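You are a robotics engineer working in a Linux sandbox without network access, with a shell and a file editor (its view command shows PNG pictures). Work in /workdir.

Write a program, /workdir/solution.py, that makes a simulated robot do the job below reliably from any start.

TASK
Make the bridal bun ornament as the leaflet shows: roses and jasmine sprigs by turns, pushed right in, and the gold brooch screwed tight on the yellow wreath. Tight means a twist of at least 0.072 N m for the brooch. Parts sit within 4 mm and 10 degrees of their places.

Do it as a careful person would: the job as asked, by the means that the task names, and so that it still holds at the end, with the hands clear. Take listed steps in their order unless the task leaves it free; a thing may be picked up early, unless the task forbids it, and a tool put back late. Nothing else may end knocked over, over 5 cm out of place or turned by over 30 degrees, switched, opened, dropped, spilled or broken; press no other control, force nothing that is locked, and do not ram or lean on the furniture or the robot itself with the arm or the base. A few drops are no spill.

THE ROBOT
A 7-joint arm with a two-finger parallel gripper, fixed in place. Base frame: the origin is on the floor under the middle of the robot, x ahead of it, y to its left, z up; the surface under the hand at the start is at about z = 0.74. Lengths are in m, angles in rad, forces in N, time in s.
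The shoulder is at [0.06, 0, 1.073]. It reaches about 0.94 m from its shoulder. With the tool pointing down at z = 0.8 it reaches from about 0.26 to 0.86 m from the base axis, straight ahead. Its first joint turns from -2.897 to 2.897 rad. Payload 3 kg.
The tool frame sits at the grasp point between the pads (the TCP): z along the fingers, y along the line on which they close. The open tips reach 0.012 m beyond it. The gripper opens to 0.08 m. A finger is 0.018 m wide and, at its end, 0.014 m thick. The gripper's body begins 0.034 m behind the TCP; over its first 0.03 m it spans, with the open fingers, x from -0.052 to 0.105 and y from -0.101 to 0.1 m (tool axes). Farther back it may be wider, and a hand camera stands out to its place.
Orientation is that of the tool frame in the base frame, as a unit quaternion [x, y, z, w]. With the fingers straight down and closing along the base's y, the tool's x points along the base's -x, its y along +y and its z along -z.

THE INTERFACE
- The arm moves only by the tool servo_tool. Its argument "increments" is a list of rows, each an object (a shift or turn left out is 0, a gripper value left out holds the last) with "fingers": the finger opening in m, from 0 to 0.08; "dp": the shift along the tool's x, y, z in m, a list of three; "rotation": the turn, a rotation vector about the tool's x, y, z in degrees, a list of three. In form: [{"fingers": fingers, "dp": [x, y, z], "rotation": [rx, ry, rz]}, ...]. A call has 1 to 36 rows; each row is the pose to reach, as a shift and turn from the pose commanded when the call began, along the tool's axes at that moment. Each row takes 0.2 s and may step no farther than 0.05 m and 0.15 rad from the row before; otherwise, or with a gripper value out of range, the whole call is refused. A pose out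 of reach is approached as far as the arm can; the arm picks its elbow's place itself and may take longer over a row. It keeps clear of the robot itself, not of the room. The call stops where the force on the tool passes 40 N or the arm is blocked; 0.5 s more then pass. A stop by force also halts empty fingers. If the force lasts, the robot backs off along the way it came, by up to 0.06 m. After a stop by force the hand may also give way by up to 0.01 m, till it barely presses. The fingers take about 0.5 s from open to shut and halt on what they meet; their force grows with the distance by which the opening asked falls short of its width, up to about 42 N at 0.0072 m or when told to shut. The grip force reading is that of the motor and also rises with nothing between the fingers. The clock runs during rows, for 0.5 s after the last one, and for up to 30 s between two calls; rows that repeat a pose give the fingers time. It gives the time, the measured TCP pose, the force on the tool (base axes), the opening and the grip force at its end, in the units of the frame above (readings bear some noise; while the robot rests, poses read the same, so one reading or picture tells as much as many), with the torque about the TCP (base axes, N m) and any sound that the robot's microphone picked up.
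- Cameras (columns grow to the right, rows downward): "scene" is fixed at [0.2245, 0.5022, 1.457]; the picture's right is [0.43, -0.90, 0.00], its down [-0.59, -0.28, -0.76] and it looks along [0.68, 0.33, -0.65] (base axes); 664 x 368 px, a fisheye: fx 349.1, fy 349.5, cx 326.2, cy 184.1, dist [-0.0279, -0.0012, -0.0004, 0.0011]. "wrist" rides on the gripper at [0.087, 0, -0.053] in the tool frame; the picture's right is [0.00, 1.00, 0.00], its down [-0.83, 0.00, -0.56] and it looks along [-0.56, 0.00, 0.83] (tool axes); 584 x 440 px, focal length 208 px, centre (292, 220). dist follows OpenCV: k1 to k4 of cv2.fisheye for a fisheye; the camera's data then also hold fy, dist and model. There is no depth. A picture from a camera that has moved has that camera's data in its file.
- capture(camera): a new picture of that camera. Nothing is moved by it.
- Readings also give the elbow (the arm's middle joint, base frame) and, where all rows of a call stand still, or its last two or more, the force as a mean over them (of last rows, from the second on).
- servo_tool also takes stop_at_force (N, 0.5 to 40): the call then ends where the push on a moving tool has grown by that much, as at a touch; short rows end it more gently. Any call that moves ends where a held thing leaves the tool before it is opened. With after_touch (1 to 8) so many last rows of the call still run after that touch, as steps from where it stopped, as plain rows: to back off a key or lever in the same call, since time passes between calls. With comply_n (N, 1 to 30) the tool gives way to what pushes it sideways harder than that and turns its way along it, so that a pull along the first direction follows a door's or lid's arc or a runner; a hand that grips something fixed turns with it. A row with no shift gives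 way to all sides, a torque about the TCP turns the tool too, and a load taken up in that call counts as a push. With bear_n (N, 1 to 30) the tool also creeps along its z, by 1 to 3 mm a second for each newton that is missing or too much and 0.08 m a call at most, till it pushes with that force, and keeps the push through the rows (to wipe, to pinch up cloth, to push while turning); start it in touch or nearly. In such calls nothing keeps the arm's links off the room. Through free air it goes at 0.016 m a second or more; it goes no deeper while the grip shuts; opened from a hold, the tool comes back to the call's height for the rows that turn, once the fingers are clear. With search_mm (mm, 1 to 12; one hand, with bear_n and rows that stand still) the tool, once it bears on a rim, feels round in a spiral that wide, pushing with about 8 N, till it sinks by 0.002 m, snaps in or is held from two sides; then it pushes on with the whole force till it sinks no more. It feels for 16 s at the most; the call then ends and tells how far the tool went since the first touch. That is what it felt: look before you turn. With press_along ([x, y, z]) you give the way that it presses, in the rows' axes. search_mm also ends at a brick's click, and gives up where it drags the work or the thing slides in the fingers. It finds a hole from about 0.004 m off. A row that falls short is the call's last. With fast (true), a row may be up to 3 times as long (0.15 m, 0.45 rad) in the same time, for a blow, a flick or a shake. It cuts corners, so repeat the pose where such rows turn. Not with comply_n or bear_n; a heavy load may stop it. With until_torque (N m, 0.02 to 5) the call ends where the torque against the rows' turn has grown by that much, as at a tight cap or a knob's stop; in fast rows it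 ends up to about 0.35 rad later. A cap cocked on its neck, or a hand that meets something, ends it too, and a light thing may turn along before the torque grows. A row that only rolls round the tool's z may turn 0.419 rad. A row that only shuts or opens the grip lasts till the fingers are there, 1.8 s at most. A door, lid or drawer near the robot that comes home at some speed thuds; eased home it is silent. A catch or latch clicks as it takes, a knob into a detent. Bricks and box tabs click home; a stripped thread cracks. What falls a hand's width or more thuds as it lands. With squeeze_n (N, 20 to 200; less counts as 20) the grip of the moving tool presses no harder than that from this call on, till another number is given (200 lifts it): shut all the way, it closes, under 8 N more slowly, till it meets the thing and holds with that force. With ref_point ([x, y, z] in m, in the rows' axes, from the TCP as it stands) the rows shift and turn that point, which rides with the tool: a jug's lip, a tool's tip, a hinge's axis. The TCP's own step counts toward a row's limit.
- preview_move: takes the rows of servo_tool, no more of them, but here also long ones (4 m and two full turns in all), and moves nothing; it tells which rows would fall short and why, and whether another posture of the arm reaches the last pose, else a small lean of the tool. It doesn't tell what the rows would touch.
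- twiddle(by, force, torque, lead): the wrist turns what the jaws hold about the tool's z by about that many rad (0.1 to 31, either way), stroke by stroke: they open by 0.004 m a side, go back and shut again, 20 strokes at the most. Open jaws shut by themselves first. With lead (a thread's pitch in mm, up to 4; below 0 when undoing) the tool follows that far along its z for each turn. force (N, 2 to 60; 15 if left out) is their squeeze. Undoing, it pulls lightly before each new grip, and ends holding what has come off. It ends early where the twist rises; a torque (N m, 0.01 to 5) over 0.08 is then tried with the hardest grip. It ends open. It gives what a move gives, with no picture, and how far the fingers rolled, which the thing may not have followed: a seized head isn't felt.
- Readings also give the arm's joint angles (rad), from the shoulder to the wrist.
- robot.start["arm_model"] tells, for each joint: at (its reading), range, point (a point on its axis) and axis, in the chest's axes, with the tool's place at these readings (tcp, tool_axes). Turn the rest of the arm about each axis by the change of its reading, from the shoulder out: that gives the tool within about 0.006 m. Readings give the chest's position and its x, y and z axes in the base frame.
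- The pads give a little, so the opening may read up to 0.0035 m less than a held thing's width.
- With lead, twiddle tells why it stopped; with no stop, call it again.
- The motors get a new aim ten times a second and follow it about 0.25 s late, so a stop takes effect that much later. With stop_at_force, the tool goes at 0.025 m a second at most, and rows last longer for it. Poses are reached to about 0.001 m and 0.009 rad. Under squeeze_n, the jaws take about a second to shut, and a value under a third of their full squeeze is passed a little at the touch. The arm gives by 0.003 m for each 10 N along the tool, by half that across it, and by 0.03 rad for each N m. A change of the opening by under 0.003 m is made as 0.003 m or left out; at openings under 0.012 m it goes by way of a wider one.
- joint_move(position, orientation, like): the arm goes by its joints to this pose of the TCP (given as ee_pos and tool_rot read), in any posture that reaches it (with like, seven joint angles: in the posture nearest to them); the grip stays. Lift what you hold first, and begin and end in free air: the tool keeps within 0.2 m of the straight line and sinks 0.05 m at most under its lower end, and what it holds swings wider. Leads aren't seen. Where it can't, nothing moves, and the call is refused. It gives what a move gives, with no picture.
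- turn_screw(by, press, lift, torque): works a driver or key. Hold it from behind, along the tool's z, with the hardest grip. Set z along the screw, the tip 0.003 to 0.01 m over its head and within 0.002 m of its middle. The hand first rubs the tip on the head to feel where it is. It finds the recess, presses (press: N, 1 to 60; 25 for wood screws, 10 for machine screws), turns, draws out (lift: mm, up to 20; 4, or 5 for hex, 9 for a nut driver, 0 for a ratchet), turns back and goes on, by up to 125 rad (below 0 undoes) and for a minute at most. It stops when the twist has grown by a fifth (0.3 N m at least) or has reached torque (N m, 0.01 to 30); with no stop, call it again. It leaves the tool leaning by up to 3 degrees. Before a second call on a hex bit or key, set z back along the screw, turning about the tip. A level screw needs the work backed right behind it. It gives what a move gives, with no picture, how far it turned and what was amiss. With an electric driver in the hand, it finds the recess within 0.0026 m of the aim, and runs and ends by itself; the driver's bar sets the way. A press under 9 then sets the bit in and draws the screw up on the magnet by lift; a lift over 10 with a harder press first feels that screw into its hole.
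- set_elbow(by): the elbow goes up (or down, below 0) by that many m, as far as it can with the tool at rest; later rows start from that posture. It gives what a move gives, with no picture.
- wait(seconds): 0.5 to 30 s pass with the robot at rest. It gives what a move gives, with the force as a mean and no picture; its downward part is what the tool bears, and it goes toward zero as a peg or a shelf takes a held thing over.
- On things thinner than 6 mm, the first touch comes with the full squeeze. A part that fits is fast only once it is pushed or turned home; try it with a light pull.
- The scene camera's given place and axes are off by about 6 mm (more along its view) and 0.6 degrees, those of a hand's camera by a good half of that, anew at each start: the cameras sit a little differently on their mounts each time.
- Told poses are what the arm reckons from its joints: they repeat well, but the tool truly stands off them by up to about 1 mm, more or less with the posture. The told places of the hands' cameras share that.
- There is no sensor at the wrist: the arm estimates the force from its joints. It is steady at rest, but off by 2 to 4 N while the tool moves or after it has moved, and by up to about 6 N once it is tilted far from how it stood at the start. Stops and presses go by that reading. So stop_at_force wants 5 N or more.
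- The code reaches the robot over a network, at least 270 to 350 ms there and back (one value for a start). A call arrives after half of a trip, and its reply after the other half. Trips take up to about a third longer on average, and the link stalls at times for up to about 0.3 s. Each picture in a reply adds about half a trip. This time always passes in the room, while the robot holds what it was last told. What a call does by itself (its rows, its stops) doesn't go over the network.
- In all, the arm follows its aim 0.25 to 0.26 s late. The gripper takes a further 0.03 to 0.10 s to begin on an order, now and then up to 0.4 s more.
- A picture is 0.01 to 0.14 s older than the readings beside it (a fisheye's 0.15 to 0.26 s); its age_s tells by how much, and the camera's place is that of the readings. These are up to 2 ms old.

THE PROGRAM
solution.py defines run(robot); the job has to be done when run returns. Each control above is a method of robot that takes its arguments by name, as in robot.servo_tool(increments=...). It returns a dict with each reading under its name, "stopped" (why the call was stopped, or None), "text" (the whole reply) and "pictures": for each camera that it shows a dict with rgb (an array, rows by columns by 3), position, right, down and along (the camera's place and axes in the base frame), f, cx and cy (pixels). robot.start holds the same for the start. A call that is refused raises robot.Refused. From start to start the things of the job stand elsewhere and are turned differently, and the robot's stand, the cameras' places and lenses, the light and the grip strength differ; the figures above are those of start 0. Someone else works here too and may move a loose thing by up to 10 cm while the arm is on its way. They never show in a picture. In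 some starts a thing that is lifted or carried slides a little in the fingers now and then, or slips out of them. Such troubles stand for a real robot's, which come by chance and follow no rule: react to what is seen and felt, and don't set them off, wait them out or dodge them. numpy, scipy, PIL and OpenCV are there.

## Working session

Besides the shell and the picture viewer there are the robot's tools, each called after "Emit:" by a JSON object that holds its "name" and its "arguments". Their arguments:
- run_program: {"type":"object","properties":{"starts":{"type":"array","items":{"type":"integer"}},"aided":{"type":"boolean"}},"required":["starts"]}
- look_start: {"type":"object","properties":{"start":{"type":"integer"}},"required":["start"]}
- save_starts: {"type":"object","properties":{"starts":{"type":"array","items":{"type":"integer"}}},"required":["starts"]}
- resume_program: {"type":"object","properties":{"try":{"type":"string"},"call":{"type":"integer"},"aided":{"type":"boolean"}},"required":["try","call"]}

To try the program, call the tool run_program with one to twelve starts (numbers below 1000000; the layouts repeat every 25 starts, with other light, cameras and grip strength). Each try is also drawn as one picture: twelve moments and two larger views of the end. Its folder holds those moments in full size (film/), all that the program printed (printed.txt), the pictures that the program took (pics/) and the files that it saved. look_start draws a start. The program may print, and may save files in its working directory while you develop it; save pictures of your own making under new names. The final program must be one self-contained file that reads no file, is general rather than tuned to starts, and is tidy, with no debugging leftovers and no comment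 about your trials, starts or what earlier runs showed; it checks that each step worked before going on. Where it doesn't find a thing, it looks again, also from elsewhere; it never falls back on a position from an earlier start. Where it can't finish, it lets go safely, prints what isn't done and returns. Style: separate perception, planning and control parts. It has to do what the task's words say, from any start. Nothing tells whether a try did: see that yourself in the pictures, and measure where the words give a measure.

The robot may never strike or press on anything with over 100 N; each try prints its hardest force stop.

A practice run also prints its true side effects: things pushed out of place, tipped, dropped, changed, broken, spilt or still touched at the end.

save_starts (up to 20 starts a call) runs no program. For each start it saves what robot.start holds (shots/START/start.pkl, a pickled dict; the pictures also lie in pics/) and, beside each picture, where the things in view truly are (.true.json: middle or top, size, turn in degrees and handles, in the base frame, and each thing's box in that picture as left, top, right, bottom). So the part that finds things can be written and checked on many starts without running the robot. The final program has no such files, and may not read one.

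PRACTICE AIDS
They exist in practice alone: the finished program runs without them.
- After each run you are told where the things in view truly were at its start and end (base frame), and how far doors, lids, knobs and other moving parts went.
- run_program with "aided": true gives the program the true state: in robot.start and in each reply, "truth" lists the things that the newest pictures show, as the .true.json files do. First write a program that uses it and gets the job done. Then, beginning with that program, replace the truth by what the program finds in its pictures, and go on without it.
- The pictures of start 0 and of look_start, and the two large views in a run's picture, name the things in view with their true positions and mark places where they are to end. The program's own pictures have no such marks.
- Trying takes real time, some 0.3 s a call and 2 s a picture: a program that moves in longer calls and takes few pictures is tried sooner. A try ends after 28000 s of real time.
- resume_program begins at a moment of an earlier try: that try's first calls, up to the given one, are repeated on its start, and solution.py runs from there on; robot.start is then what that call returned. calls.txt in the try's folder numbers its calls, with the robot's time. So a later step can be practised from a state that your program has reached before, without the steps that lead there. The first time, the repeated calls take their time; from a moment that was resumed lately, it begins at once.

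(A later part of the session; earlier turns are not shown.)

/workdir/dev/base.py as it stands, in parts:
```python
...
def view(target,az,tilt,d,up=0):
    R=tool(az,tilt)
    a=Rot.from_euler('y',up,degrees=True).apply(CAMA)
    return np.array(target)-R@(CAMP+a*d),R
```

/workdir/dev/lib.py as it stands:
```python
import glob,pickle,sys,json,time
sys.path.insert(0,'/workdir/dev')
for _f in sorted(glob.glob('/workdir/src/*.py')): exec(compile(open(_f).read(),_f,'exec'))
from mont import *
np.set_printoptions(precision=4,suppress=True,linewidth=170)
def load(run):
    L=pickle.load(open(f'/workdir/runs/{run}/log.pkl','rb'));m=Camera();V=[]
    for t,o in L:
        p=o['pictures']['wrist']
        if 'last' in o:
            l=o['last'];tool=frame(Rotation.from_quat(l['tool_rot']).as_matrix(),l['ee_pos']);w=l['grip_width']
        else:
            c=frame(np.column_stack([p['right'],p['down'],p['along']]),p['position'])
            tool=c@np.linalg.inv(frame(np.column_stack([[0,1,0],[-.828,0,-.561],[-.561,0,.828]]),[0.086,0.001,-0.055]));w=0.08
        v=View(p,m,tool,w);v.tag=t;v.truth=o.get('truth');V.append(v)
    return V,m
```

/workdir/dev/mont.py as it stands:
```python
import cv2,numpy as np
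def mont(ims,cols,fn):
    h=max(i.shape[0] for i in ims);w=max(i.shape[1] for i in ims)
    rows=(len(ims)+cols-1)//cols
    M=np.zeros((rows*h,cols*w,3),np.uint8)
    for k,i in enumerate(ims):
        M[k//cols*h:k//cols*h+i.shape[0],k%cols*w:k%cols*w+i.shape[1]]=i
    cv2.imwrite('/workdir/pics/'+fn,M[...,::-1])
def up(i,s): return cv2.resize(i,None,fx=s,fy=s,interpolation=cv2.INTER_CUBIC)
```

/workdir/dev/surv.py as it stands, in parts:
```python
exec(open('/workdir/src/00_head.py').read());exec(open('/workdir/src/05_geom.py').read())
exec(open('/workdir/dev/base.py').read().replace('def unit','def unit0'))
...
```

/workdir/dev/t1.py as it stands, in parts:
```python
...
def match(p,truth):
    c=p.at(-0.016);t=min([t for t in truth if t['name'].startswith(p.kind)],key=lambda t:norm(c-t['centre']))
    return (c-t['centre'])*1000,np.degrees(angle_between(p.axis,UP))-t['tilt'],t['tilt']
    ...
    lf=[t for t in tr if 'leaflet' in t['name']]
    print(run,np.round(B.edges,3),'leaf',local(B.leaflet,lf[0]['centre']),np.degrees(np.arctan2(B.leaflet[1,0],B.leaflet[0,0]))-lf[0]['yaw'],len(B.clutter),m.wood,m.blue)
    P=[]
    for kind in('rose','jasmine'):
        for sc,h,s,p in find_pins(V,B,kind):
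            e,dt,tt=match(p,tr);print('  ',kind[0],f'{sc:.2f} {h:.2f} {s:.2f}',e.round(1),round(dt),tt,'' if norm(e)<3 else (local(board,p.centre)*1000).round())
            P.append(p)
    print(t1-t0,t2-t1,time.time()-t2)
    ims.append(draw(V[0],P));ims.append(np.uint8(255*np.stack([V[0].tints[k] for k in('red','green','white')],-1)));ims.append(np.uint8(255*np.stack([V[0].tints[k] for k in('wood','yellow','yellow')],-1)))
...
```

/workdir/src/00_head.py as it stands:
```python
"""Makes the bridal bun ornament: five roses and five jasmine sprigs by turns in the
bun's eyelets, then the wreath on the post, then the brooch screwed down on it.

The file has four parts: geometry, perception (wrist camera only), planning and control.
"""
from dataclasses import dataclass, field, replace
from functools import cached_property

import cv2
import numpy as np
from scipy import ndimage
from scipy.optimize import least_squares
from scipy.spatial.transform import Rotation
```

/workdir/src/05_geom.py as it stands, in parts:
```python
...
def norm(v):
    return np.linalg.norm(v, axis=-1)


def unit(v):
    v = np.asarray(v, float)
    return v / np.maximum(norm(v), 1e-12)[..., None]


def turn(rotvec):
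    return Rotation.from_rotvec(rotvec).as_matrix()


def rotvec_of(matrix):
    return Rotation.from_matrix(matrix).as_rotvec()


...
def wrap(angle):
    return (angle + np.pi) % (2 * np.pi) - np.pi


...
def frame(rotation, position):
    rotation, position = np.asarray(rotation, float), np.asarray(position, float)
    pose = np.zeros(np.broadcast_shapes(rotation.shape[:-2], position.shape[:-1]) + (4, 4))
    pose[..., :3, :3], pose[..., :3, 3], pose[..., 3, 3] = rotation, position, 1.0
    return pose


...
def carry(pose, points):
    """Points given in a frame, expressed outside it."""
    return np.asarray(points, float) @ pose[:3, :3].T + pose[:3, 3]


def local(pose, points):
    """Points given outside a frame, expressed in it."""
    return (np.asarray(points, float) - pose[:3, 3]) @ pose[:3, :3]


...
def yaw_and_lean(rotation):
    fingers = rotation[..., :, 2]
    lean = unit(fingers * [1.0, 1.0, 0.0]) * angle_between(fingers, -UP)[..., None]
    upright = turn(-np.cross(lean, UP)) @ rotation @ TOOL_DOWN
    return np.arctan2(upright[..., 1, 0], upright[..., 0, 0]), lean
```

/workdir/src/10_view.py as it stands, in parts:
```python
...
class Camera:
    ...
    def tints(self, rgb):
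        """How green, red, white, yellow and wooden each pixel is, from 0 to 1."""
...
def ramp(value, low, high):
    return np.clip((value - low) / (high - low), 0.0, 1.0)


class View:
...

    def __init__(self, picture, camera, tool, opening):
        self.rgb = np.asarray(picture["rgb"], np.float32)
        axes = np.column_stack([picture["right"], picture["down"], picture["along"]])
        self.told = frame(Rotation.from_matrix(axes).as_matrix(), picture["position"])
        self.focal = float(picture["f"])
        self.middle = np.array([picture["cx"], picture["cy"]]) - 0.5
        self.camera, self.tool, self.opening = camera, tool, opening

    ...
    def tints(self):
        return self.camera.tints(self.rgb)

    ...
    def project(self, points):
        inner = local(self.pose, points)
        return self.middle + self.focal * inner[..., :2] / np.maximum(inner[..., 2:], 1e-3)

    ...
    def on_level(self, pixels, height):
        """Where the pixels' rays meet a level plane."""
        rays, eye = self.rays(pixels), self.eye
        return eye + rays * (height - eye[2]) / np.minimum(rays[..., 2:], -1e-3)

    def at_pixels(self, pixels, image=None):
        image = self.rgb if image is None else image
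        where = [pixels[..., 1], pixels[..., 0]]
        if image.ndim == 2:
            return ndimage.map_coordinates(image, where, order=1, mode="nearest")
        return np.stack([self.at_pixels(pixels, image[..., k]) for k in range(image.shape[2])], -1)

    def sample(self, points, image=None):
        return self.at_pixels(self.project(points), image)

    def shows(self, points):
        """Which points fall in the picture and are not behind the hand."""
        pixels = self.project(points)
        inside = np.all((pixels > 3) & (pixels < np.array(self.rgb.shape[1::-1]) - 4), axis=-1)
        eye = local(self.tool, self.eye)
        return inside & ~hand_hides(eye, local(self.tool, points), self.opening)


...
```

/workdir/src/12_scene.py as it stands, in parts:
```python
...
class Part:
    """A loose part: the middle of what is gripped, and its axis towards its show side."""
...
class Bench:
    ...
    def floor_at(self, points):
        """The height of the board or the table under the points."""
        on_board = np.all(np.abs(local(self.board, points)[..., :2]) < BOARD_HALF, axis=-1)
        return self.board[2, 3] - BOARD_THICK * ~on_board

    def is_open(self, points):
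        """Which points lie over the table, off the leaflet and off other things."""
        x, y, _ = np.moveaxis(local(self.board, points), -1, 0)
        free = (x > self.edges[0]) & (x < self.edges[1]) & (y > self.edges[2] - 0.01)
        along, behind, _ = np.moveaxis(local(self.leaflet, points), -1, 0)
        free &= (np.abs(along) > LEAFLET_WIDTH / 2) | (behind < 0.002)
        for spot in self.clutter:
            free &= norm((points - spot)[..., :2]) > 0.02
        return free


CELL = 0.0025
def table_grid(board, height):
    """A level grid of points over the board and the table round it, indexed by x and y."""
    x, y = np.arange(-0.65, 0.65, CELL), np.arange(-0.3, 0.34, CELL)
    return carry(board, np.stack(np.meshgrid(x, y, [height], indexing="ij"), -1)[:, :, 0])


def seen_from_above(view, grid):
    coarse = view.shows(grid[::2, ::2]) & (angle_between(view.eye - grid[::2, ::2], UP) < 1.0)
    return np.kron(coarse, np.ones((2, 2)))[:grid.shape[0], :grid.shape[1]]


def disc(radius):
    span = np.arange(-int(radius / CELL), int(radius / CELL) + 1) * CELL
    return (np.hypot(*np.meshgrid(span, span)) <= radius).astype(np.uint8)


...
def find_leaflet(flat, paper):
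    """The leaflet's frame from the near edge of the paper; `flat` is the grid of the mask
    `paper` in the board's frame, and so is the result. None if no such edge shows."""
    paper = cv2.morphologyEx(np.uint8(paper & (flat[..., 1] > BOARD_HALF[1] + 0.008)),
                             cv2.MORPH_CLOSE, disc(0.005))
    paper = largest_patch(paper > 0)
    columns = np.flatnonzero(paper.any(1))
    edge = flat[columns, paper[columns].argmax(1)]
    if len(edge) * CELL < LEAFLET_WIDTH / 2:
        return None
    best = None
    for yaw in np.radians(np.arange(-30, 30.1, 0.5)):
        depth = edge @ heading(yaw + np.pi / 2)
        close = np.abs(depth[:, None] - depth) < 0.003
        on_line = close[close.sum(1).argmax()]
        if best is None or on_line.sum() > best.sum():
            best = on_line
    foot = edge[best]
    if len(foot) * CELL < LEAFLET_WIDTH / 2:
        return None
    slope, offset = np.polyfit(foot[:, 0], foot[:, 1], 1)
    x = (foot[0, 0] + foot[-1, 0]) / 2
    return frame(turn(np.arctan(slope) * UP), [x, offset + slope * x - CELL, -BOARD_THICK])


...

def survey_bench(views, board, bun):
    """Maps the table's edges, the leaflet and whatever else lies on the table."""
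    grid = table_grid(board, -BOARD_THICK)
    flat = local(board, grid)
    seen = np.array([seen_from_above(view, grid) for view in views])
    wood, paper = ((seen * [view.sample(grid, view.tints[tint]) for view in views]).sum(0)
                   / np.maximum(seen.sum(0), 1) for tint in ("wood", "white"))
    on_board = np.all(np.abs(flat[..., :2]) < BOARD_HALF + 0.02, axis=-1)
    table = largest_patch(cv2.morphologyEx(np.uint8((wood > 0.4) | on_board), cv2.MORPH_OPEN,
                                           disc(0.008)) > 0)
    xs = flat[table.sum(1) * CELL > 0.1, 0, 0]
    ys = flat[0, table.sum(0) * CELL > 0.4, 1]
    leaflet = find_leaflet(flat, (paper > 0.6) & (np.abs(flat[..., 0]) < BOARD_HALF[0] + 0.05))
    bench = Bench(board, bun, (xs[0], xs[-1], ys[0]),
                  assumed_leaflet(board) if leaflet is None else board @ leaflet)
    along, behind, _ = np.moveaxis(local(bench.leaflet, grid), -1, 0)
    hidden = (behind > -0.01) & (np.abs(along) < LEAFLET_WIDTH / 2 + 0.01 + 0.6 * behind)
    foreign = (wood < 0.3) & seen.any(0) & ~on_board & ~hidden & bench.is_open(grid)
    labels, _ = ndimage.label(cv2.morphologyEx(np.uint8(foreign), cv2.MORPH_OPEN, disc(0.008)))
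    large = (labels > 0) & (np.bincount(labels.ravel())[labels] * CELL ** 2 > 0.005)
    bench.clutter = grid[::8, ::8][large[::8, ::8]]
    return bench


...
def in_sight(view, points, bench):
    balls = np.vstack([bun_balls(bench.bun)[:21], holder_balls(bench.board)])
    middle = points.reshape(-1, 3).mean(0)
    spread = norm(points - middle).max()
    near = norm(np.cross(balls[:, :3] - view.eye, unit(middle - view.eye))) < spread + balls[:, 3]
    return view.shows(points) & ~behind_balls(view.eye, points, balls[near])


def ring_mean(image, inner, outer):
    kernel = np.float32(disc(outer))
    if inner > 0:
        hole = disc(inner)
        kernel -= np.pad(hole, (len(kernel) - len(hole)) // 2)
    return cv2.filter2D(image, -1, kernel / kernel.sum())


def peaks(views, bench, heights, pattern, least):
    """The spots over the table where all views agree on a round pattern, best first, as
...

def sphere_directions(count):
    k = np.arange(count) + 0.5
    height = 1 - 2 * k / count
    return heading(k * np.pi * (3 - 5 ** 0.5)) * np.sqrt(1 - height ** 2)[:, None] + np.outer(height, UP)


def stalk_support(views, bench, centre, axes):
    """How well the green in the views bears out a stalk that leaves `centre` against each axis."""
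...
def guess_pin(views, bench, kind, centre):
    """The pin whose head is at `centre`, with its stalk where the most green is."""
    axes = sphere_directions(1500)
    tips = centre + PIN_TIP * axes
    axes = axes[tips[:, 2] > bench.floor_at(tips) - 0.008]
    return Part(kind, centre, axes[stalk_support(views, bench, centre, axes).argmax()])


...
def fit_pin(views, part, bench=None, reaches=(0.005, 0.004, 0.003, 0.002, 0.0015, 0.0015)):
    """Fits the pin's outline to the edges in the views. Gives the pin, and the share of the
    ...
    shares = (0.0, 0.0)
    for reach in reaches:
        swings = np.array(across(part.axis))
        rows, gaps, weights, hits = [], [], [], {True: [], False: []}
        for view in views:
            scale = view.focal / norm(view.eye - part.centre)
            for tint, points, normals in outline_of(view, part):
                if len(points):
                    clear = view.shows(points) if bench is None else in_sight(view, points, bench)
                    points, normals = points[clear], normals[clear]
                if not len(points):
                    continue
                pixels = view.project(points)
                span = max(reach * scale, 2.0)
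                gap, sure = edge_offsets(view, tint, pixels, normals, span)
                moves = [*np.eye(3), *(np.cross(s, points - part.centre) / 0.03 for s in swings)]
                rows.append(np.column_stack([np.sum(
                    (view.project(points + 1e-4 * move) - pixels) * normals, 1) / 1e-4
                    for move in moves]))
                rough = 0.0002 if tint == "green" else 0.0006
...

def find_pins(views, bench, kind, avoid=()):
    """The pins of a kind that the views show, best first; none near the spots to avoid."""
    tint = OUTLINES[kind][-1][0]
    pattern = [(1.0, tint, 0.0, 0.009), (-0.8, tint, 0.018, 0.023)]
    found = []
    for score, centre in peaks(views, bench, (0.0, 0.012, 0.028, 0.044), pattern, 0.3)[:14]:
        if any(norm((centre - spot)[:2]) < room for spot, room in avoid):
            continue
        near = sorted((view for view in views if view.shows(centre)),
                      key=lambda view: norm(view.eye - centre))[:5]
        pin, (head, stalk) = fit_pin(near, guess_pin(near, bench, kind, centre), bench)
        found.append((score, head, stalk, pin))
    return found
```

View /workdir/pics/m1.png

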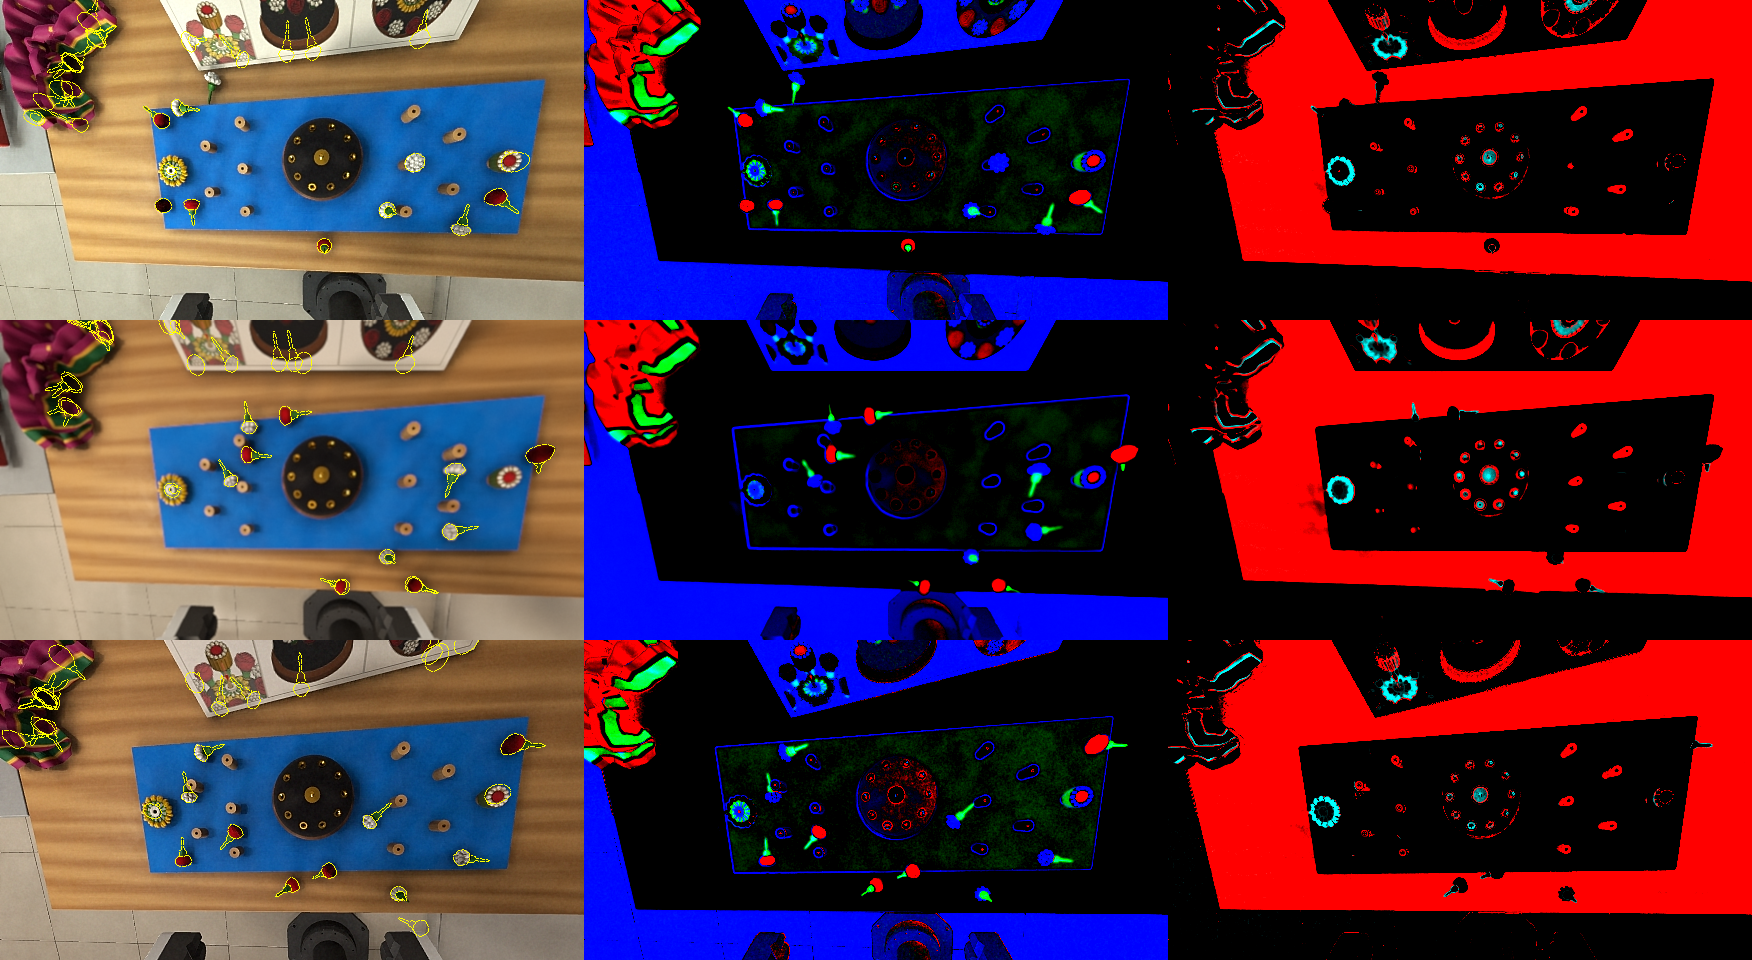

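```bash
cd /workdir; python3 - <<'E'
s=open('src/12_scene.py').read()
a=s.index('    along, behind, _ = np.moveaxis(local(bench.leaflet, grid), -1, 0)\n');b=s.index('    labels, _ = ndimage.label(cv2.morphologyEx(np.uint8(foreign)')
s=s[:a]+'''    seen = seen * [~behind_leaflet(view.eye, grid, bench.leaflet) for view in views]
    foreign = (shown("wood") < 0.3) & seen.any(0) & ~on_board & bench.is_open(grid)
'''+s[b:]
s=s.replace('''    wood, paper = ((seen * [view.sample(grid, view.tints[tint]) for view in views]).sum(0)
                   / np.maximum(seen.sum(0), 1) for tint in ("wood", "white"))
''','''
    def shown(tint):
        shades = [view.sample(grid, view.tints[tint]) for view in views]
        return (seen * shades).sum(0) / np.maximum(seen.sum(0), 1)

    wood, paper = shown("wood"), shown("white")
''')
s=s.replace('''def survey_bench(''','''def behind_leaflet(eye, points, leaflet):
    eye, points = local(leaflet, eye), local(leaflet, points)
    facing = np.array([0.0, np.cos(LEAFLET_LEAN), -np.sin(LEAFLET_LEAN)])
    depth, eye_depth = points @ facing + 0.008, eye @ facing + 0.008
    share = -eye_depth / np.maximum(depth - eye_depth, 1e-6)
    along = eye[0] + share * (points[..., 0] - eye[0])
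    return (depth > 0) & (np.abs(along) < LEAFLET_WIDTH / 2 + 0.008)


def survey_bench(''')
s=s.replace('''    return Part(kind, centre, axes[stalk_support(views, bench, centre, axes).argmax()])''','''    support = stalk_support(views, bench, centre, axes)
    return Part(kind, centre, axes[support.argmax()]), support.max()''')
s=s.replace("sphere_directions(1500)","sphere_directions(900)")
a=s.index('def find_pins')
s=s[:a]+'''def find_pins(views, bench, kind, avoid=()):
    """The pins of a kind that the views show, best first; none near the spots to avoid."""
    tint = OUTLINES[kind][-1][0]
    pattern = [(1.0, tint, 0.0, 0.009), (-0.8, tint, 0.018, 0.023), (0.5, "green", 0.0, 0.007)]
    found = []
    for score, centre in peaks(views, bench, (0.0, 0.012, 0.028, 0.044), pattern, 0.4)[:40]:
        if any(norm((centre - spot)[:2]) < room for spot, room in avoid):
            continue
        near = sorted((view for view in views if view.shows(centre)),
                      key=lambda view: norm(view.eye - centre))[:5]
        pin, support = guess_pin(near, bench, kind, centre)
        pin, (head, stalk) = fit_pin(near, pin, bench)
        found.append((score, head, stalk, pin,support))
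    return found


'''
open('src/12_scene.py','w').write(s)
s=open('dev/t1.py').read()
a=s.index("        for sc,h,s,p in");b=s.index("    print(t1-t0")
s=s[:a]+'''        F=[]
        for sc,h,s,p,su in find_pins(V,B,kind):
            e,dt,tt=match(p,tr)
            if norm(e)<4: print(f' {kind[0]}{tt}[{sc:.2f} {su:.2f} {h:.2f} {s:.2f} e{norm(e):.1f} {dt:.0f}]',end='');P.append(p)
            else: F.append((sc,su,h,s,h+s))
        print('\\n    false',len(F),np.max(F,0).round(2) if F else '',np.median(F,0).round(2) if F else '')
'''+s[b:]
open('dev/t1.py','w').write(s)
E
python3 dev/t1.py 008_start{0,1,2,3,4,5,6,7}
cat > src/20_arm.py <<'E'
# =============================================================================
# Planning
# =============================================================================

class Arm:
    """The arm's kinematics, for many postures at once."""

    def __init__(self, start):
        model = start["arm_model"]
        chest = frame(np.transpose(start["chest axes"]), start["chest position"])
        self.reading = np.array(model["at"])
        self.low, self.high = np.transpose(model["range"])
        self.points = carry(chest, model["point"])
        self.axes = unit(np.array(model["axis"]) @ chest[:3, :3].T)
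        tool_axes = Rotation.from_matrix(np.transpose(model["tool_axes"])).as_matrix()
        self.tool = chest @ frame(tool_axes, model["tcp"])
        self.shoulder = self.points[0]

    def chain(self, joints):
        """The tool's poses, and a point on each joint's axis with that axis."""
        pose = np.tile(np.eye(4), (len(joints), 1, 1))
        points, axes = [], []
        for point, axis, angles in zip(self.points, self.axes, (joints - self.reading).T):
            points.append(pose[:, :3, :3] @ point + pose[:, :3, 3])
            axes.append(pose[:, :3, :3] @ axis)
            rotation = turn(np.outer(angles, axis))
            pose = pose @ frame(rotation, point - rotation @ point)
        return pose @ self.tool, np.stack(points, 1), np.stack(axes, 1)

    def solve(self, poses, joints, steps, mobility=np.ones(7)):
        """Postures near the given ones that reach the poses, and by how far they miss."""
        for step in range(steps + 1):
            tool, points, axes = self.chain(joints)
            error = np.hstack([poses[:, :3, 3] - tool[:, :3, 3],
                               0.2 * rotvec_of(poses[:, :3, :3] @ tool[:, :3, :3].swapaxes(1, 2))])
            if step < steps:
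                effect = np.concatenate([np.cross(axes, tool[:, None, :3, 3] - points), 0.2 * axes], 2)
                moving = effect * mobility[:, None]
                gram = effect.swapaxes(1, 2) @ moving + 2e-5 * np.eye(6)
                change = (moving @ np.linalg.solve(gram, error[..., None]))[..., 0]
                joints = joints + change / np.maximum(1.0, np.abs(change).max(1, keepdims=True) / 0.4)
        return joints, norm(error)

    def bearing(self, points):
        offset = points - self.shoulder
        return np.arctan2(offset[..., 1], offset[..., 0])

    def roll(self, poses):
        """The tool's yaw against the arm's bearing, within the last joint's range."""
        middle = -(self.low[6] + self.high[6]) / 2
        yaw, _ = yaw_and_lean(poses[..., :3, :3])
        return middle + wrap(yaw - self.bearing(poses[..., :3, 3]) - middle)

    def postures(self, poses):
        """For each pose the elbow-up posture and its strain; infinite if out of easy reach."""
        seed = np.tile([0.0, 0.7, 0.0, 1.6, 0.0, 0.8, 0.0], (len(poses), 1))
        seed[:, 0] = self.bearing(poses[:, :3, 3] - 0.2 * poses[:, :3, 2])
        seed[:, 6] = -self.roll(poses)
        joints, miss = self.solve(poses, seed, 14, np.array([1, 1, 0.15, 1, 0.6, 1, 0.6]))
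        room = np.minimum(joints - self.low, self.high - joints).min(1)
        strain = (2.0 * ramp(-joints[:, 3], -1.0, -0.6) + ramp(-room, -0.45, -0.15)
                  + ramp(-np.abs(joints[:, 5]), -0.35, -0.1) * (0.3 + np.abs(joints[:, 4]))
                  + 0.3 * np.abs(joints[:, 4]) + np.abs(joints[:, 2]))
        easy = ((miss < 0.001) & (room > 0.15) & (joints[:, 3] > 0.65)
                & (np.abs(joints[:, 4]) < 1.9) & (np.abs(joints[:, 2]) < 0.7))
        return joints, np.where(easy, strain, np.inf)

    def balls(self, joints):
        """The centres of balls that cover the wrist, the forearm and the elbow, and their radii."""
        tool, points, axes = self.chain(joints)
        tip, fingers = tool[:, :3, 3], tool[:, :3, 2]
        elbow, wrist, forearm, hinge = points[:, 3], points[:, 5], axes[:, 4], axes[:, 5]
        centres = [tip - 0.17 * fingers, tip - 0.21 * fingers, tip - 0.25 * fingers, wrist,
                   wrist + 0.075 * hinge, wrist - 0.075 * hinge,
                   wrist - 0.1 * forearm, wrist - 0.2 * forearm, wrist - 0.3 * forearm, elbow]
        radii = [0.047, 0.047, 0.047, 0.055, 0.056, 0.056, 0.08, 0.08, 0.07, 0.09]
        return np.stack(centres, 1), np.array(radii)


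E
cat > dev/t2.py <<'E'
exec(open('/workdir/dev/lib.py').read())
for s in (3,4):
    arm=Arm(pickle.load(open(f'shots/{s}/start.pkl','rb')))
    for q0,T0,T1,q1 in pickle.load(open(f'runs/008_start{s}/J.pkl','rb')):
        q=np.array([q0]);rv=rotvec_of(T0[:3,:3].T@T1[:3,:3])
        for u in np.linspace(0,1,20):
            q,m=arm.solve(frame(T0[:3,:3]@turn(rv*u),T0[:3,3]*(1-u)+u*T1[:3,3])[None],q,2)
        qq,st=arm.postures(T1[None])
        print(np.array(q1).round(2),(q[0]-q1).round(2),qq[0].round(2),st.round(2))
E
python3 dev/t2.py
```

```text
008_start0 [-0.578  0.615 -0.197] leaf [0.0017 0.0951 0.1331] -0.030336203169156306 34 [165.1688 125.8336  74.6452] [ 26.7771  99.9116 171.7048]
 r90[1.00 0.61 1.00 0.90 e0.4 0] r90[0.99 0.40 1.00 0.87 e1.0 -1] r59[0.99 0.18 1.00 0.88 e0.8 -2] r90[0.98 0.51 0.98 0.91 e1.3 -0] r180[0.79 0.70 0.93 0.98 e1.1 -1]
    false 34 [0.78 0.7  0.82 0.97 1.  ] [0.54 0.53 0.3  0.3  0.63]
 j90[1.01 0.70 0.95 0.87 e1.4 3] j180[0.99 0.70 0.96 0.96 e1.3 -0] j0[0.98 0.00 0.98 0.48 e1.4 7] j90[0.87 0.69 0.96 0.85 e1.2 1]
    false 36 [1.22 0.7  0.52 0.8  0.96] [0.7  0.43 0.3  0.3  0.52]
0.8821451663970947 0.6330835819244385 11.039459705352783
008_start1 [-0.575  0.617 -0.197] leaf [0.0016 0.0964 0.1335] 0.4382661411522406 24 [174.1772 120.2231  66.2347] [ 27.8436  95.3276 151.9579]
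 r71[1.00 0.52 0.98 0.84 e0.7 0] r54[0.99 0.12 1.00 0.51 e1.4 -1] r90[0.99 0.50 0.98 0.76 e0.6 3] r180[0.83 0.46 0.92 0.86 e1.8 -1] r180[0.79 0.48 0.93 0.90 e0.9 -0]
    false 35 [0.94 0.6  0.78 0.87 1.17] [0.63 0.4  0.31 0.32 0.64]
 j90[1.03 0.69 0.97 0.89 e0.6 0] j180[0.98 0.67 0.94 0.90 e3.7 -9] j72[0.96 0.60 0.88 0.74 e3.0 19] j90[0.93 0.61 0.97 0.83 e1.4 -3] j90[0.87 0.39 0.92 0.83 e0.9 -1] j180[0.71 0.27 0.56 0.50 e2.0 -83] j180[0.60 0.60 0.37 0.30 e3.1 -77]
    false 33 [0.85 0.7  0.74 0.75 1.19] [0.67 0.31 0.26 0.29 0.5 ]
0.7516565322875977 0.5469894409179688 11.070775270462036
008_start2 [-0.575  0.617 -0.197] leaf [0.0016 0.0948 0.1336] 0.37862912755883116 37 [169.6831 118.415   68.4684] [ 26.9973  94.9301 157.0821]
 r54[1.00 0.20 1.00 0.47 e2.2 -1] r90[0.98 0.43 1.00 0.82 e1.0 -1] r90[0.94 0.67 0.99 0.95 e1.7 2] r72[0.93 0.51 0.99 0.75 e1.4 1] r90[0.93 0.65 0.93 0.97 e0.6 3] r90[0.70 0.38 0.75 0.91 e1.3 -20]
    false 31 [0.83 0.7  0.72 0.76 1.01] [0.62 0.36 0.27 0.32 0.58]
 j180[1.01 0.51 0.94 0.87 e2.0 -10] j90[0.97 0.63 0.96 0.83 e0.6 2] j90[0.93 0.58 0.97 0.88 e1.4 -3] j90[0.91 0.53 0.96 0.85 e1.1 -4] j90[0.89 0.64 0.92 0.89 e0.7 -3]
    false 35 [0.9  0.7  0.69 0.88 1.22] [0.7  0.18 0.26 0.24 0.48]
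0.7720358371734619 0.5343589782714844 10.506327629089355
008_start3 [-0.575  0.617 -0.198] leaf [0.0212 0.0942 0.1327] -0.0311628460306963 21 [140.3938 104.7387  68.2964] [ 19.0235  83.8589 155.9066]
 r90[1.00 0.46 1.00 0.93 e0.3 1] r54[1.00 0.16 1.00 0.75 e0.7 -1] r90[0.97 0.66 0.99 0.94 e0.9 1] r90[0.96 0.60 0.99 0.97 e0.5 1] r90[0.93 0.69 0.90 0.99 e0.9 3] r90[0.58 0.37 0.99 0.95 e1.0 -0]
    false 34 [0.78 0.68 0.79 0.85 1.04] [0.62 0.49 0.35 0.29 0.62]
 j0[0.97 0.06 0.99 0.44 e2.1 6] j90[0.94 0.62 0.97 0.95 e0.3 -1] j59[0.89 0.35 0.96 0.90 e0.3 -2] j90[0.88 0.62 0.96 0.94 e0.2 -2] j0[0.60 0.01 0.33 0.05 e1.6 122]
    false 35 [1.02 0.7  0.55 0.93 1.05] [0.69 0.52 0.26 0.31 0.56]
0.7255287170410156 0.5328047275543213 11.391753673553467
008_start4 [-0.578  0.617 -0.197] leaf [0.0021 0.0948 0.1326] -0.4649713303694867 19 [165.7315 120.9159  76.0925] [ 26.0326  96.5658 170.7557]
 r90[1.00 0.58 1.00 0.80 e0.5 3] r90[0.99 0.41 1.00 0.80 e1.5 -0] r72[0.97 0.63 0.95 0.91 e1.0 3] r90[0.93 0.67 0.94 0.97 e1.2 1] r138[0.73 0.51 0.81 0.73 e1.4 2]
    false 35 [0.8  0.64 0.92 0.83 1.07] [0.58 0.42 0.27 0.29 0.6 ]
 j90[0.99 0.70 0.91 0.84 e1.8 2] j180[0.94 0.44 0.75 0.98 e2.9 -14] j59[0.93 0.16 0.98 0.57 e1.9 -1] j90[0.92 0.69 0.99 0.93 e1.1 -2] j90[0.91 0.41 0.96 0.74 e1.1 -4]
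    false 35 [0.93 0.7  0.53 0.72 1.06] [0.71 0.32 0.26 0.25 0.52]
0.8367602825164795 0.5716109275817871 12.681800365447998
008_start5 [-0.575  0.617 -0.197] leaf [0.0006 0.094  0.1326] 0.34955064168733685 27 [168.9788 124.9676  82.8283] [ 26.6206 103.2022 182.1043]
 r138[0.99 0.31 0.99 0.46 e1.6 2] r72[0.97 0.68 0.98 0.93 e1.3 0] r90[0.95 0.67 0.97 0.99 e0.7 1] r138[0.86 0.46 0.88 0.95 e0.6 1] r72[0.81 0.42 0.67 0.87 e2.4 -14] r138[0.65 0.62 0.85 0.90 e0.6 1]
    false 34 [0.8  0.7  0.79 0.86 1.09] [0.6  0.45 0.32 0.27 0.55]
 j72[0.98 0.19 0.82 0.68 e2.4 -5] j71[0.95 0.61 0.99 0.70 e1.9 -9] j90[0.93 0.63 0.95 0.94 e1.1 -3] j90[0.93 0.69 1.00 0.93 e1.1 -2] j180[0.92 0.38 0.86 0.93 e1.3 -2]
    false 35 [0.92 0.7  0.63 0.78 0.91] [0.67 0.34 0.23 0.26 0.51]
0.7676608562469482 0.5986545085906982 10.981725931167603
008_start6 [-0.578  0.615 -0.197] leaf [0.001  0.0945 0.1334] 0.01106651188093366 20 [136.1056  95.6069  55.0887] [ 18.182   74.1798 133.1571]
 r90[1.00 0.51 1.00 0.95 e0.9 -0] r54[0.98 0.49 1.00 0.88 e1.1 -1] r90[0.97 0.34 1.00 0.87 e0.5 -0] r138[0.95 0.50 0.98 0.97 e1.0 1] r90[0.93 0.70 1.00 0.98 e0.7 0]
    false 35 [0.81 0.7  0.77 0.88 1.01] [0.58 0.45 0.31 0.24 0.57]
 j90[0.91 0.49 0.99 0.91 e0.8 1] j90[0.91 0.69 0.94 0.91 e0.7 1] j90[0.88 0.40 0.93 0.88 e0.8 -1] j90[0.85 0.28 0.97 0.86 e0.2 -2]
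    false 36 [1.12 0.7  0.68 0.85 1.53] [0.7  0.44 0.29 0.29 0.55]
0.770704984664917 0.6929819583892822 12.031236171722412
008_start7 [-0.575  0.615 -0.197] leaf [-0.0014  0.0941  0.1341] -0.23370316696496474 33 [155.9404 113.7045  70.6192] [ 24.1376  90.5649 161.6622]
 r71[0.99 0.21 0.98 0.76 e1.2 2] r72[0.99 0.14 1.00 0.54 e2.9 -1] r123[0.91 0.61 0.95 0.89 e1.8 -1] r138[0.90 0.65 0.96 0.93 e2.0 -1] r180[0.81 0.56 0.86 0.87 e1.2 -2]
    false 31 [0.79 0.67 0.74 0.7  0.95] [0.63 0.41 0.32 0.33 0.65]
 j0[0.98 0.03 1.00 0.18 e2.7 8] j90[0.95 0.46 0.90 0.86 e0.6 -4] j86[0.89 0.50 0.83 0.83 e1.5 -3] j90[0.84 0.39 0.94 0.77 e0.9 2]
    false 36 [0.95 0.7  0.63 0.8  1.23] [0.68 0.36 0.26 0.31 0.51]
0.7993290424346924 0.541395902633667 10.512490510940552
[ 0.93  0.2   0.35  1.89 -0.13  0.81 -0.58] [ 0.03 -0.   -0.04 -0.    0.01 -0.   -0.01] [ 1.27  0.19 -0.01  1.89 -0.03  0.81 -0.64] [0.02]
[ 0.7   0.05  0.47  2.22 -0.1   0.43 -2.63] [ 0.02 -0.   -0.03 -0.   -0.    0.    0.  ] [ 1.18  0.05 -0.01  2.22 -0.05  0.44 -2.66] [0.03]
[ 1.16  0.67  0.39  1.54 -0.44  0.62 -2.19] [-0.02  0.    0.03  0.01 -0.01 -0.01  0.  ] [ 1.48  0.63 -0.01  1.56 -0.04  0.57 -2.43] [0.02]
[ 0.72  0.31  0.41  2.13 -0.34  0.36 -2.54] [-0.01  0.    0.01 -0.   -0.    0.   -0.  ] [ 1.15  0.28 -0.01  2.14 -0.04  0.34 -2.76] [0.03]
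[ 0.35  0.21  0.35  2.27 -0.17  0.3  -3.1 ] [-0.02  0.    0.02 -0.   -0.02  0.    0.02] [ 0.7   0.2   0.    2.27  0.01  0.29 -3.23] [0.19]
[ 1.04  0.49  0.    2.16 -0.5  -0.03 -2.38] [ 0.01  0.   -0.01  0.01  0.06 -0.01 -0.05] [ 1.15  0.48 -0.05  2.19 -0.05 -0.05 -2.76] [0.42]
[ 1.31  0.53 -0.18  1.8   0.1   0.56 -1.36] [-0.04 -0.    0.05  0.   -0.04 -0.01  0.03] [ 1.16  0.53 -0.02  1.8  -0.05  0.56 -1.26] [0.03]
[ 1.47  0.64 -0.44  1.58  0.33  0.91  0.04] [ 0.02  0.   -0.02  0.    0.02 -0.   -0.01] [1.1  0.59 0.   1.59 0.   0.87 0.23] [0.]
[ 1.66  0.65 -0.66  1.78  0.68  0.65  1.25] [-0.01 -0.    0.01 -0.   -0.01  0.    0.  ] [1.05 0.53 0.02 1.82 0.05 0.53 1.63] [0.05]
[ 1.11  0.08  0.01  2.04 -0.05  0.77 -0.77] [ 0.05 -0.   -0.06  0.    0.01 -0.   -0.01] [ 1.12  0.08 -0.01  2.04 -0.04  0.76 -0.78] [0.02]
[ 0.99 -0.03  0.01  2.33 -0.04  0.41 -2.85] [ 0.04 -0.   -0.04 -0.   -0.    0.    0.01] [ 1.01 -0.03 -0.01  2.33 -0.04  0.41 -2.84] [0.02]
[ 1.3   0.46  0.07  1.84 -0.12  0.46 -2.48] [-0.05  0.    0.05  0.   -0.04 -0.    0.02] [ 1.37  0.46 -0.01  1.84 -0.04  0.46 -2.53] [0.02]
[ 0.94  0.22  0.03  2.24 -0.05  0.31 -2.91] [ 0.02  0.   -0.01 -0.    0.01 -0.   -0.01] [ 0.98  0.22 -0.01  2.23 -0.02  0.31 -2.93] [0.07]
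[ 0.61  0.24 -0.07  2.21  0.07  0.32 -3.44] [-0.02 -0.    0.01  0.   -0.   -0.01 -0.  ] [ 0.53  0.23  0.01  2.21  0.03  0.31 -3.41] [0.78]
[ 1.01  0.44 -0.04  2.27  0.13 -0.09 -3.08] [-0.01  0.    0.01 -0.    0.01  0.   -0.01] [ 0.97  0.44 -0.03  2.27 -0.03 -0.09 -2.95] [0.37]
[ 1.58  0.56 -0.61  1.9   0.49  0.56 -1.75] [-0.   -0.    0.01 -0.   -0.   -0.    0.  ] [ 1.02  0.46 -0.02  1.92 -0.06  0.5  -1.4 ] [0.03]
[ 1.7   0.74 -0.89  1.68  0.69  0.97 -0.3 ] [-0. -0.  0.  0.  0. -0. -0.] [0.96 0.52 0.   1.71 0.   0.82 0.09] [0.]
[ 1.83  0.83 -1.05  1.83  1.05  0.82  0.91] [-0.   -0.01  0.01  0.   -0.   -0.01 -0.  ] [0.9  0.47 0.02 1.91 0.05 0.5  1.48] [0.03]
```

```bash
cd /workdir; python3 - <<'E'
s=open('src/12_scene.py').read()
a=s.index('def ring_mean');b=s.index('def sphere_directions')
s=s[:a]+'''def plain_backdrop(view, bench):
    """The mask of pixels that look at bare table or board, where a part would stand out."""
    if view.backdrop is None:
        rows, columns = view.rgb.shape[:2]
        pixels = np.stack(np.meshgrid(np.arange(0, columns, 2), np.arange(0, rows, 2)), -1) + 0.5
        ground = view.on_level(pixels, bench.board[2, 3] - BOARD_THICK)
        plain = (bench.is_open(ground, 0.003) & view.shows(ground)
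                 & ~behind_leaflet(view.eye, ground, bench.leaflet, 0.002))
        view.backdrop = cv2.resize(np.float32(plain), (columns, rows))
    return view.backdrop


def ring_mean(image, inner, outer):
    kernel = np.float32(disc(outer))
    if inner > 0:
        hole = disc(inner)
        kernel -= np.pad(hole, (len(kernel) - len(hole)) // 2)
    return cv2.filter2D(image, -1, kernel / kernel.sum())


def peaks(views, bench, heights, pattern, least):
    """The spots over the table where the views agree on a round pattern, best first, as
    (score, point). The pattern is a list of (weight, tint, inner radius, outer radius)."""
    found = []
    for height in heights:
        grid = table_grid(bench.board, height)
        sums = {tint: np.zeros(grid.shape[:2]) for _, tint, _, _ in pattern}
        weights = np.zeros(grid.shape[:2])
        for view in views:
            pixels = view.project(grid)
            weight = (seen_from_above(view, grid) * unit(view.eye - grid)[..., 2] ** 4
                      * view.at_pixels(pixels, plain_backdrop(view, bench)))
            weights += weight
            for tint, total in sums.items():
                total += weight * view.at_pixels(pixels, view.tints[tint])
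        score = sum(gain * ring_mean(sums[tint], inner, outer)
                    / np.maximum(ring_mean(weights, inner, outer), 0.25)
                    for gain, tint, inner, outer in pattern)
        for i, j in np.argwhere((score == ndimage.maximum_filter(score, 7)) & (score > least)):
            found.append((score[i, j], grid[i, j]))
    kept = []
    for score, point in sorted(found, key=lambda peak: -peak[0]):
        if bench.is_open(point) and all(norm((point - other)[:2]) > 0.018 for _, other in kept):
            kept.append((score, point))
    return kept


'''+s[b:]
s=s.replace('def behind_leaflet(eye, points, leaflet):','def behind_leaflet(eye, points, leaflet, margin):').replace('points @ facing + 0.008, eye @ facing + 0.008','points @ facing + margin, eye @ facing + margin').replace('LEAFLET_WIDTH / 2 + 0.008','LEAFLET_WIDTH / 2 + 2 * margin').replace('grid, bench.leaflet) for','grid, bench.leaflet, 0.006) for')
s=s.replace('def is_open(self, points):','def is_open(self, points, inset=-0.01):').replace('(x > self.edges[0]) & (x < self.edges[1]) & (y > self.edges[2] - 0.01)','(x > self.edges[0] + inset) & (x < self.edges[1] - inset) & (y > self.edges[2] + inset)')
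s=s.replace('''        for spot in self.clutter:
            free &= norm((points - spot)[..., :2]) > 0.02
''','''        if len(self.clutter):
            free &= KDTree(self.clutter[:, :2]).query(points[..., :2])[0] > 0.026
''')
s=s.replace('''    axes = axes[tips[:, 2] > bench.floor_at(tips) - 0.008]
    support = stalk_support(views, bench, centre, axes)
    return Part(kind, centre, axes[support.argmax()]), support.max()''','''    rise = tips[:, 2] - bench.floor_at(tips)
    axes, rise = axes[rise > -0.008], rise[rise > -0.008]
    support = stalk_support(views, bench, centre, axes) + 0.05 * (rise < 0.004)
    return Part(kind, centre, axes[support.argmax()])''')
s=s.replace('''                    clear = view.shows(points) if bench is None else in_sight(view, points, bench)
''','''                    clear = view.shows(points) if bench is None else in_sight(view, points, bench)
                    if bench is not None and tint == "white":
                        clear &= view.sample(points, plain_backdrop(view, bench)) > 0.9
''')
a=s.index('def find_pins')
s=s[:a]+'''def is_convincing(pin, shares):
    """Whether a fit has found a pin; an upright one hides its stalk."""
    head, stalk = shares
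    return head > 0.7 and (stalk > 0.4 or (pin.axis[2] > 0.8 and head > 0.85))


def find_pins(views, bench, kind, avoid=()):
    """The pins of a kind that the views show, best first; none near the spots to avoid."""
    tint = OUTLINES[kind][-1][0]
    pattern = [(1.0, tint, 0.0, 0.009), (-0.8, tint, 0.018, 0.023), (0.4, "green", 0.0, 0.007)]
    found = []
    for _, centre in peaks(views, bench, (0.0, 0.012, 0.028, 0.044), pattern, 0.45)[:14]:
        near = sorted((view for view in views if view.shows(centre)),
                      key=lambda view: norm(view.eye - centre))[:5]
        if len(near) > 1 and all(norm((centre - spot)[:2]) > room for spot, room in avoid):
            pin, shares = fit_pin(near, guess_pin(near, bench, kind, centre), bench)
            if is_convincing(pin, shares):
                found.append((sum(shares), pin))
    pins = []
    for _, pin in sorted(found, key=lambda entry: -entry[0]):
        if all(norm(pin.centre - other.centre) > 0.018 for other in pins):
            pins.append(pin)
    return pins


'''
# leaflet: ends of the foot may be hidden, so take them from the longest run on the line
s=s.replace('''    x = (foot[0, 0] + foot[-1, 0]) / 2
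''','''    half = LEAFLET_WIDTH / 2 / np.hypot(1, slope)
    covered = np.sum(np.abs(foot[:, 0] - flat[:, :1, 0]) < half + CELL, axis=1)
    x = flat[covered == covered.max(), 0, 0].mean()
''')
open('src/12_scene.py','w').write(s)
s=open('src/10_view.py').read()
s=s.replace("camera, tool, opening\n","camera, tool, opening\n        self.backdrop = None\n");open('src/10_view.py','w').write(s)
s=open('src/00_head.py').read()
s=s.replace("from scipy.spatial.t","from scipy.spatial import KDTree\nfrom scipy.spatial.t");open('src/00_head.py','w').write(s)
s=open('dev/t1.py').read()
a=s.index("        F=[]");b=s.index("    print(t1-t0")
s=s[:a]+'''        for p in find_pins(V,B,kind):
            e,dt,tt=match(p,tr)
            print(f' {kind[0]}{tt}[e{norm(e):.1f} {dt:.0f}]',end='');P.append(p)
        print()
    pickle.dump((vars(B),[vars(p) for p in P]),open(f'/workdir/runs/{run}/world.pkl','wb'))
'''+s[b:]
s=s.replace(",len(B.clutter),m.wood,m.blue",",len(B.clutter)").replace("print(t1-t0,t2-t1,time.time()-t2)","")
open('dev/t1.py','w').write(s)
E
time python3 dev/t1.py 008_start{0,1,2,3,4,5,6,7}
```

```text
008_start0 [-0.578  0.615 -0.197] leaf [0.0017 0.0951 0.1331] -0.030336203169156306 34
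 r180[e1.1 -1] r90[e0.4 0] r90[e1.3 -0] r59[e0.8 -2] r90[e1.0 -1]
 j180[e1.3 -0] j90[e1.4 3] j90[e1.2 1] j72[e2.3 -0] j0[e1.4 7]
008_start1 [-0.575  0.617 -0.197] leaf [0.0016 0.0964 0.1335] 0.4382661411522406 37
 r71[e0.6 0] r180[e0.9 -0] r180[e1.8 -1] r90[e0.6 3] r54[e1.4 -1]
 j90[e0.6 0] j90[e1.4 -3] j90[e1.0 -1] j180[e5.5 -19] j72[e3.0 19]
008_start2 [-0.575  0.617 -0.197] leaf [0.0016 0.0948 0.1336] 0.37862912755883116 38
 r90[e1.7 2] r90[e0.6 3] r90[e1.0 -1] r72[e1.4 1] r54[e2.2 -0]
 j90[e1.4 -3] j90[e1.1 -4] j90[e0.7 -3] j180[e2.0 -10] j90[e0.6 2]
008_start3 [-0.575  0.617 -0.198] leaf [0.0212 0.0942 0.1327] -0.0311628460306963 35
 r90[e0.5 1] r90[e1.0 -0] r90[e0.2 1] r90[e0.9 3] r54[e0.7 -1]
 j90[e0.3 -1] j90[e0.2 -2] j59[e0.3 -2] j90[e0.9 1] j0[e2.1 6]
008_start4 [-0.578  0.617 -0.197] leaf [0.0021 0.0948 0.1326] -0.4649713303694867 19
 r90[e1.2 1] r72[e1.2 3] r90[e1.5 -0] r90[e0.5 3] r138[e1.3 2]
 j90[e1.1 -2] j90[e1.9 1] j90[e1.1 -4] j180[e3.8 -17] j59[e1.9 -1]
008_start5 [-0.575  0.617 -0.197] leaf [0.0006 0.094  0.1326] 0.34955064168733685 40
 r90[e0.7 1] r72[e1.3 0] r138[e0.5 1] r138[e0.7 1] r138[e1.6 2]
 j90[e1.1 -2] j90[e1.1 -3] j180[e1.4 -2] j71[e1.9 -9] j72[e1.4 -2]
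008_start6 [-0.578  0.615 -0.197] leaf [0.001  0.0945 0.1334] 0.01106651188093366 20
 r90[e0.7 0] r138[e1.0 1] r90[e0.9 -0] r54[e1.1 -1] r90[e0.5 -0]
 j90[e0.5 -1] j90[e0.7 1] j90[e0.2 -2] j90[e0.8 -1]
008_start7 [-0.575  0.615 -0.197] leaf [-0.0014  0.0941  0.1341] -0.23370316696496474 34
 r138[e2.0 -1] r123[e1.8 -1] r71[e1.2 2] r180[e1.2 -2] r72[e3.0 -2]
 j90[e0.6 -4] j90[e0.9 2] j86[e1.5 -3] j0[e2.7 8]
real	1m35.986s
user	1m35.061s
sys	0m0.920s
```

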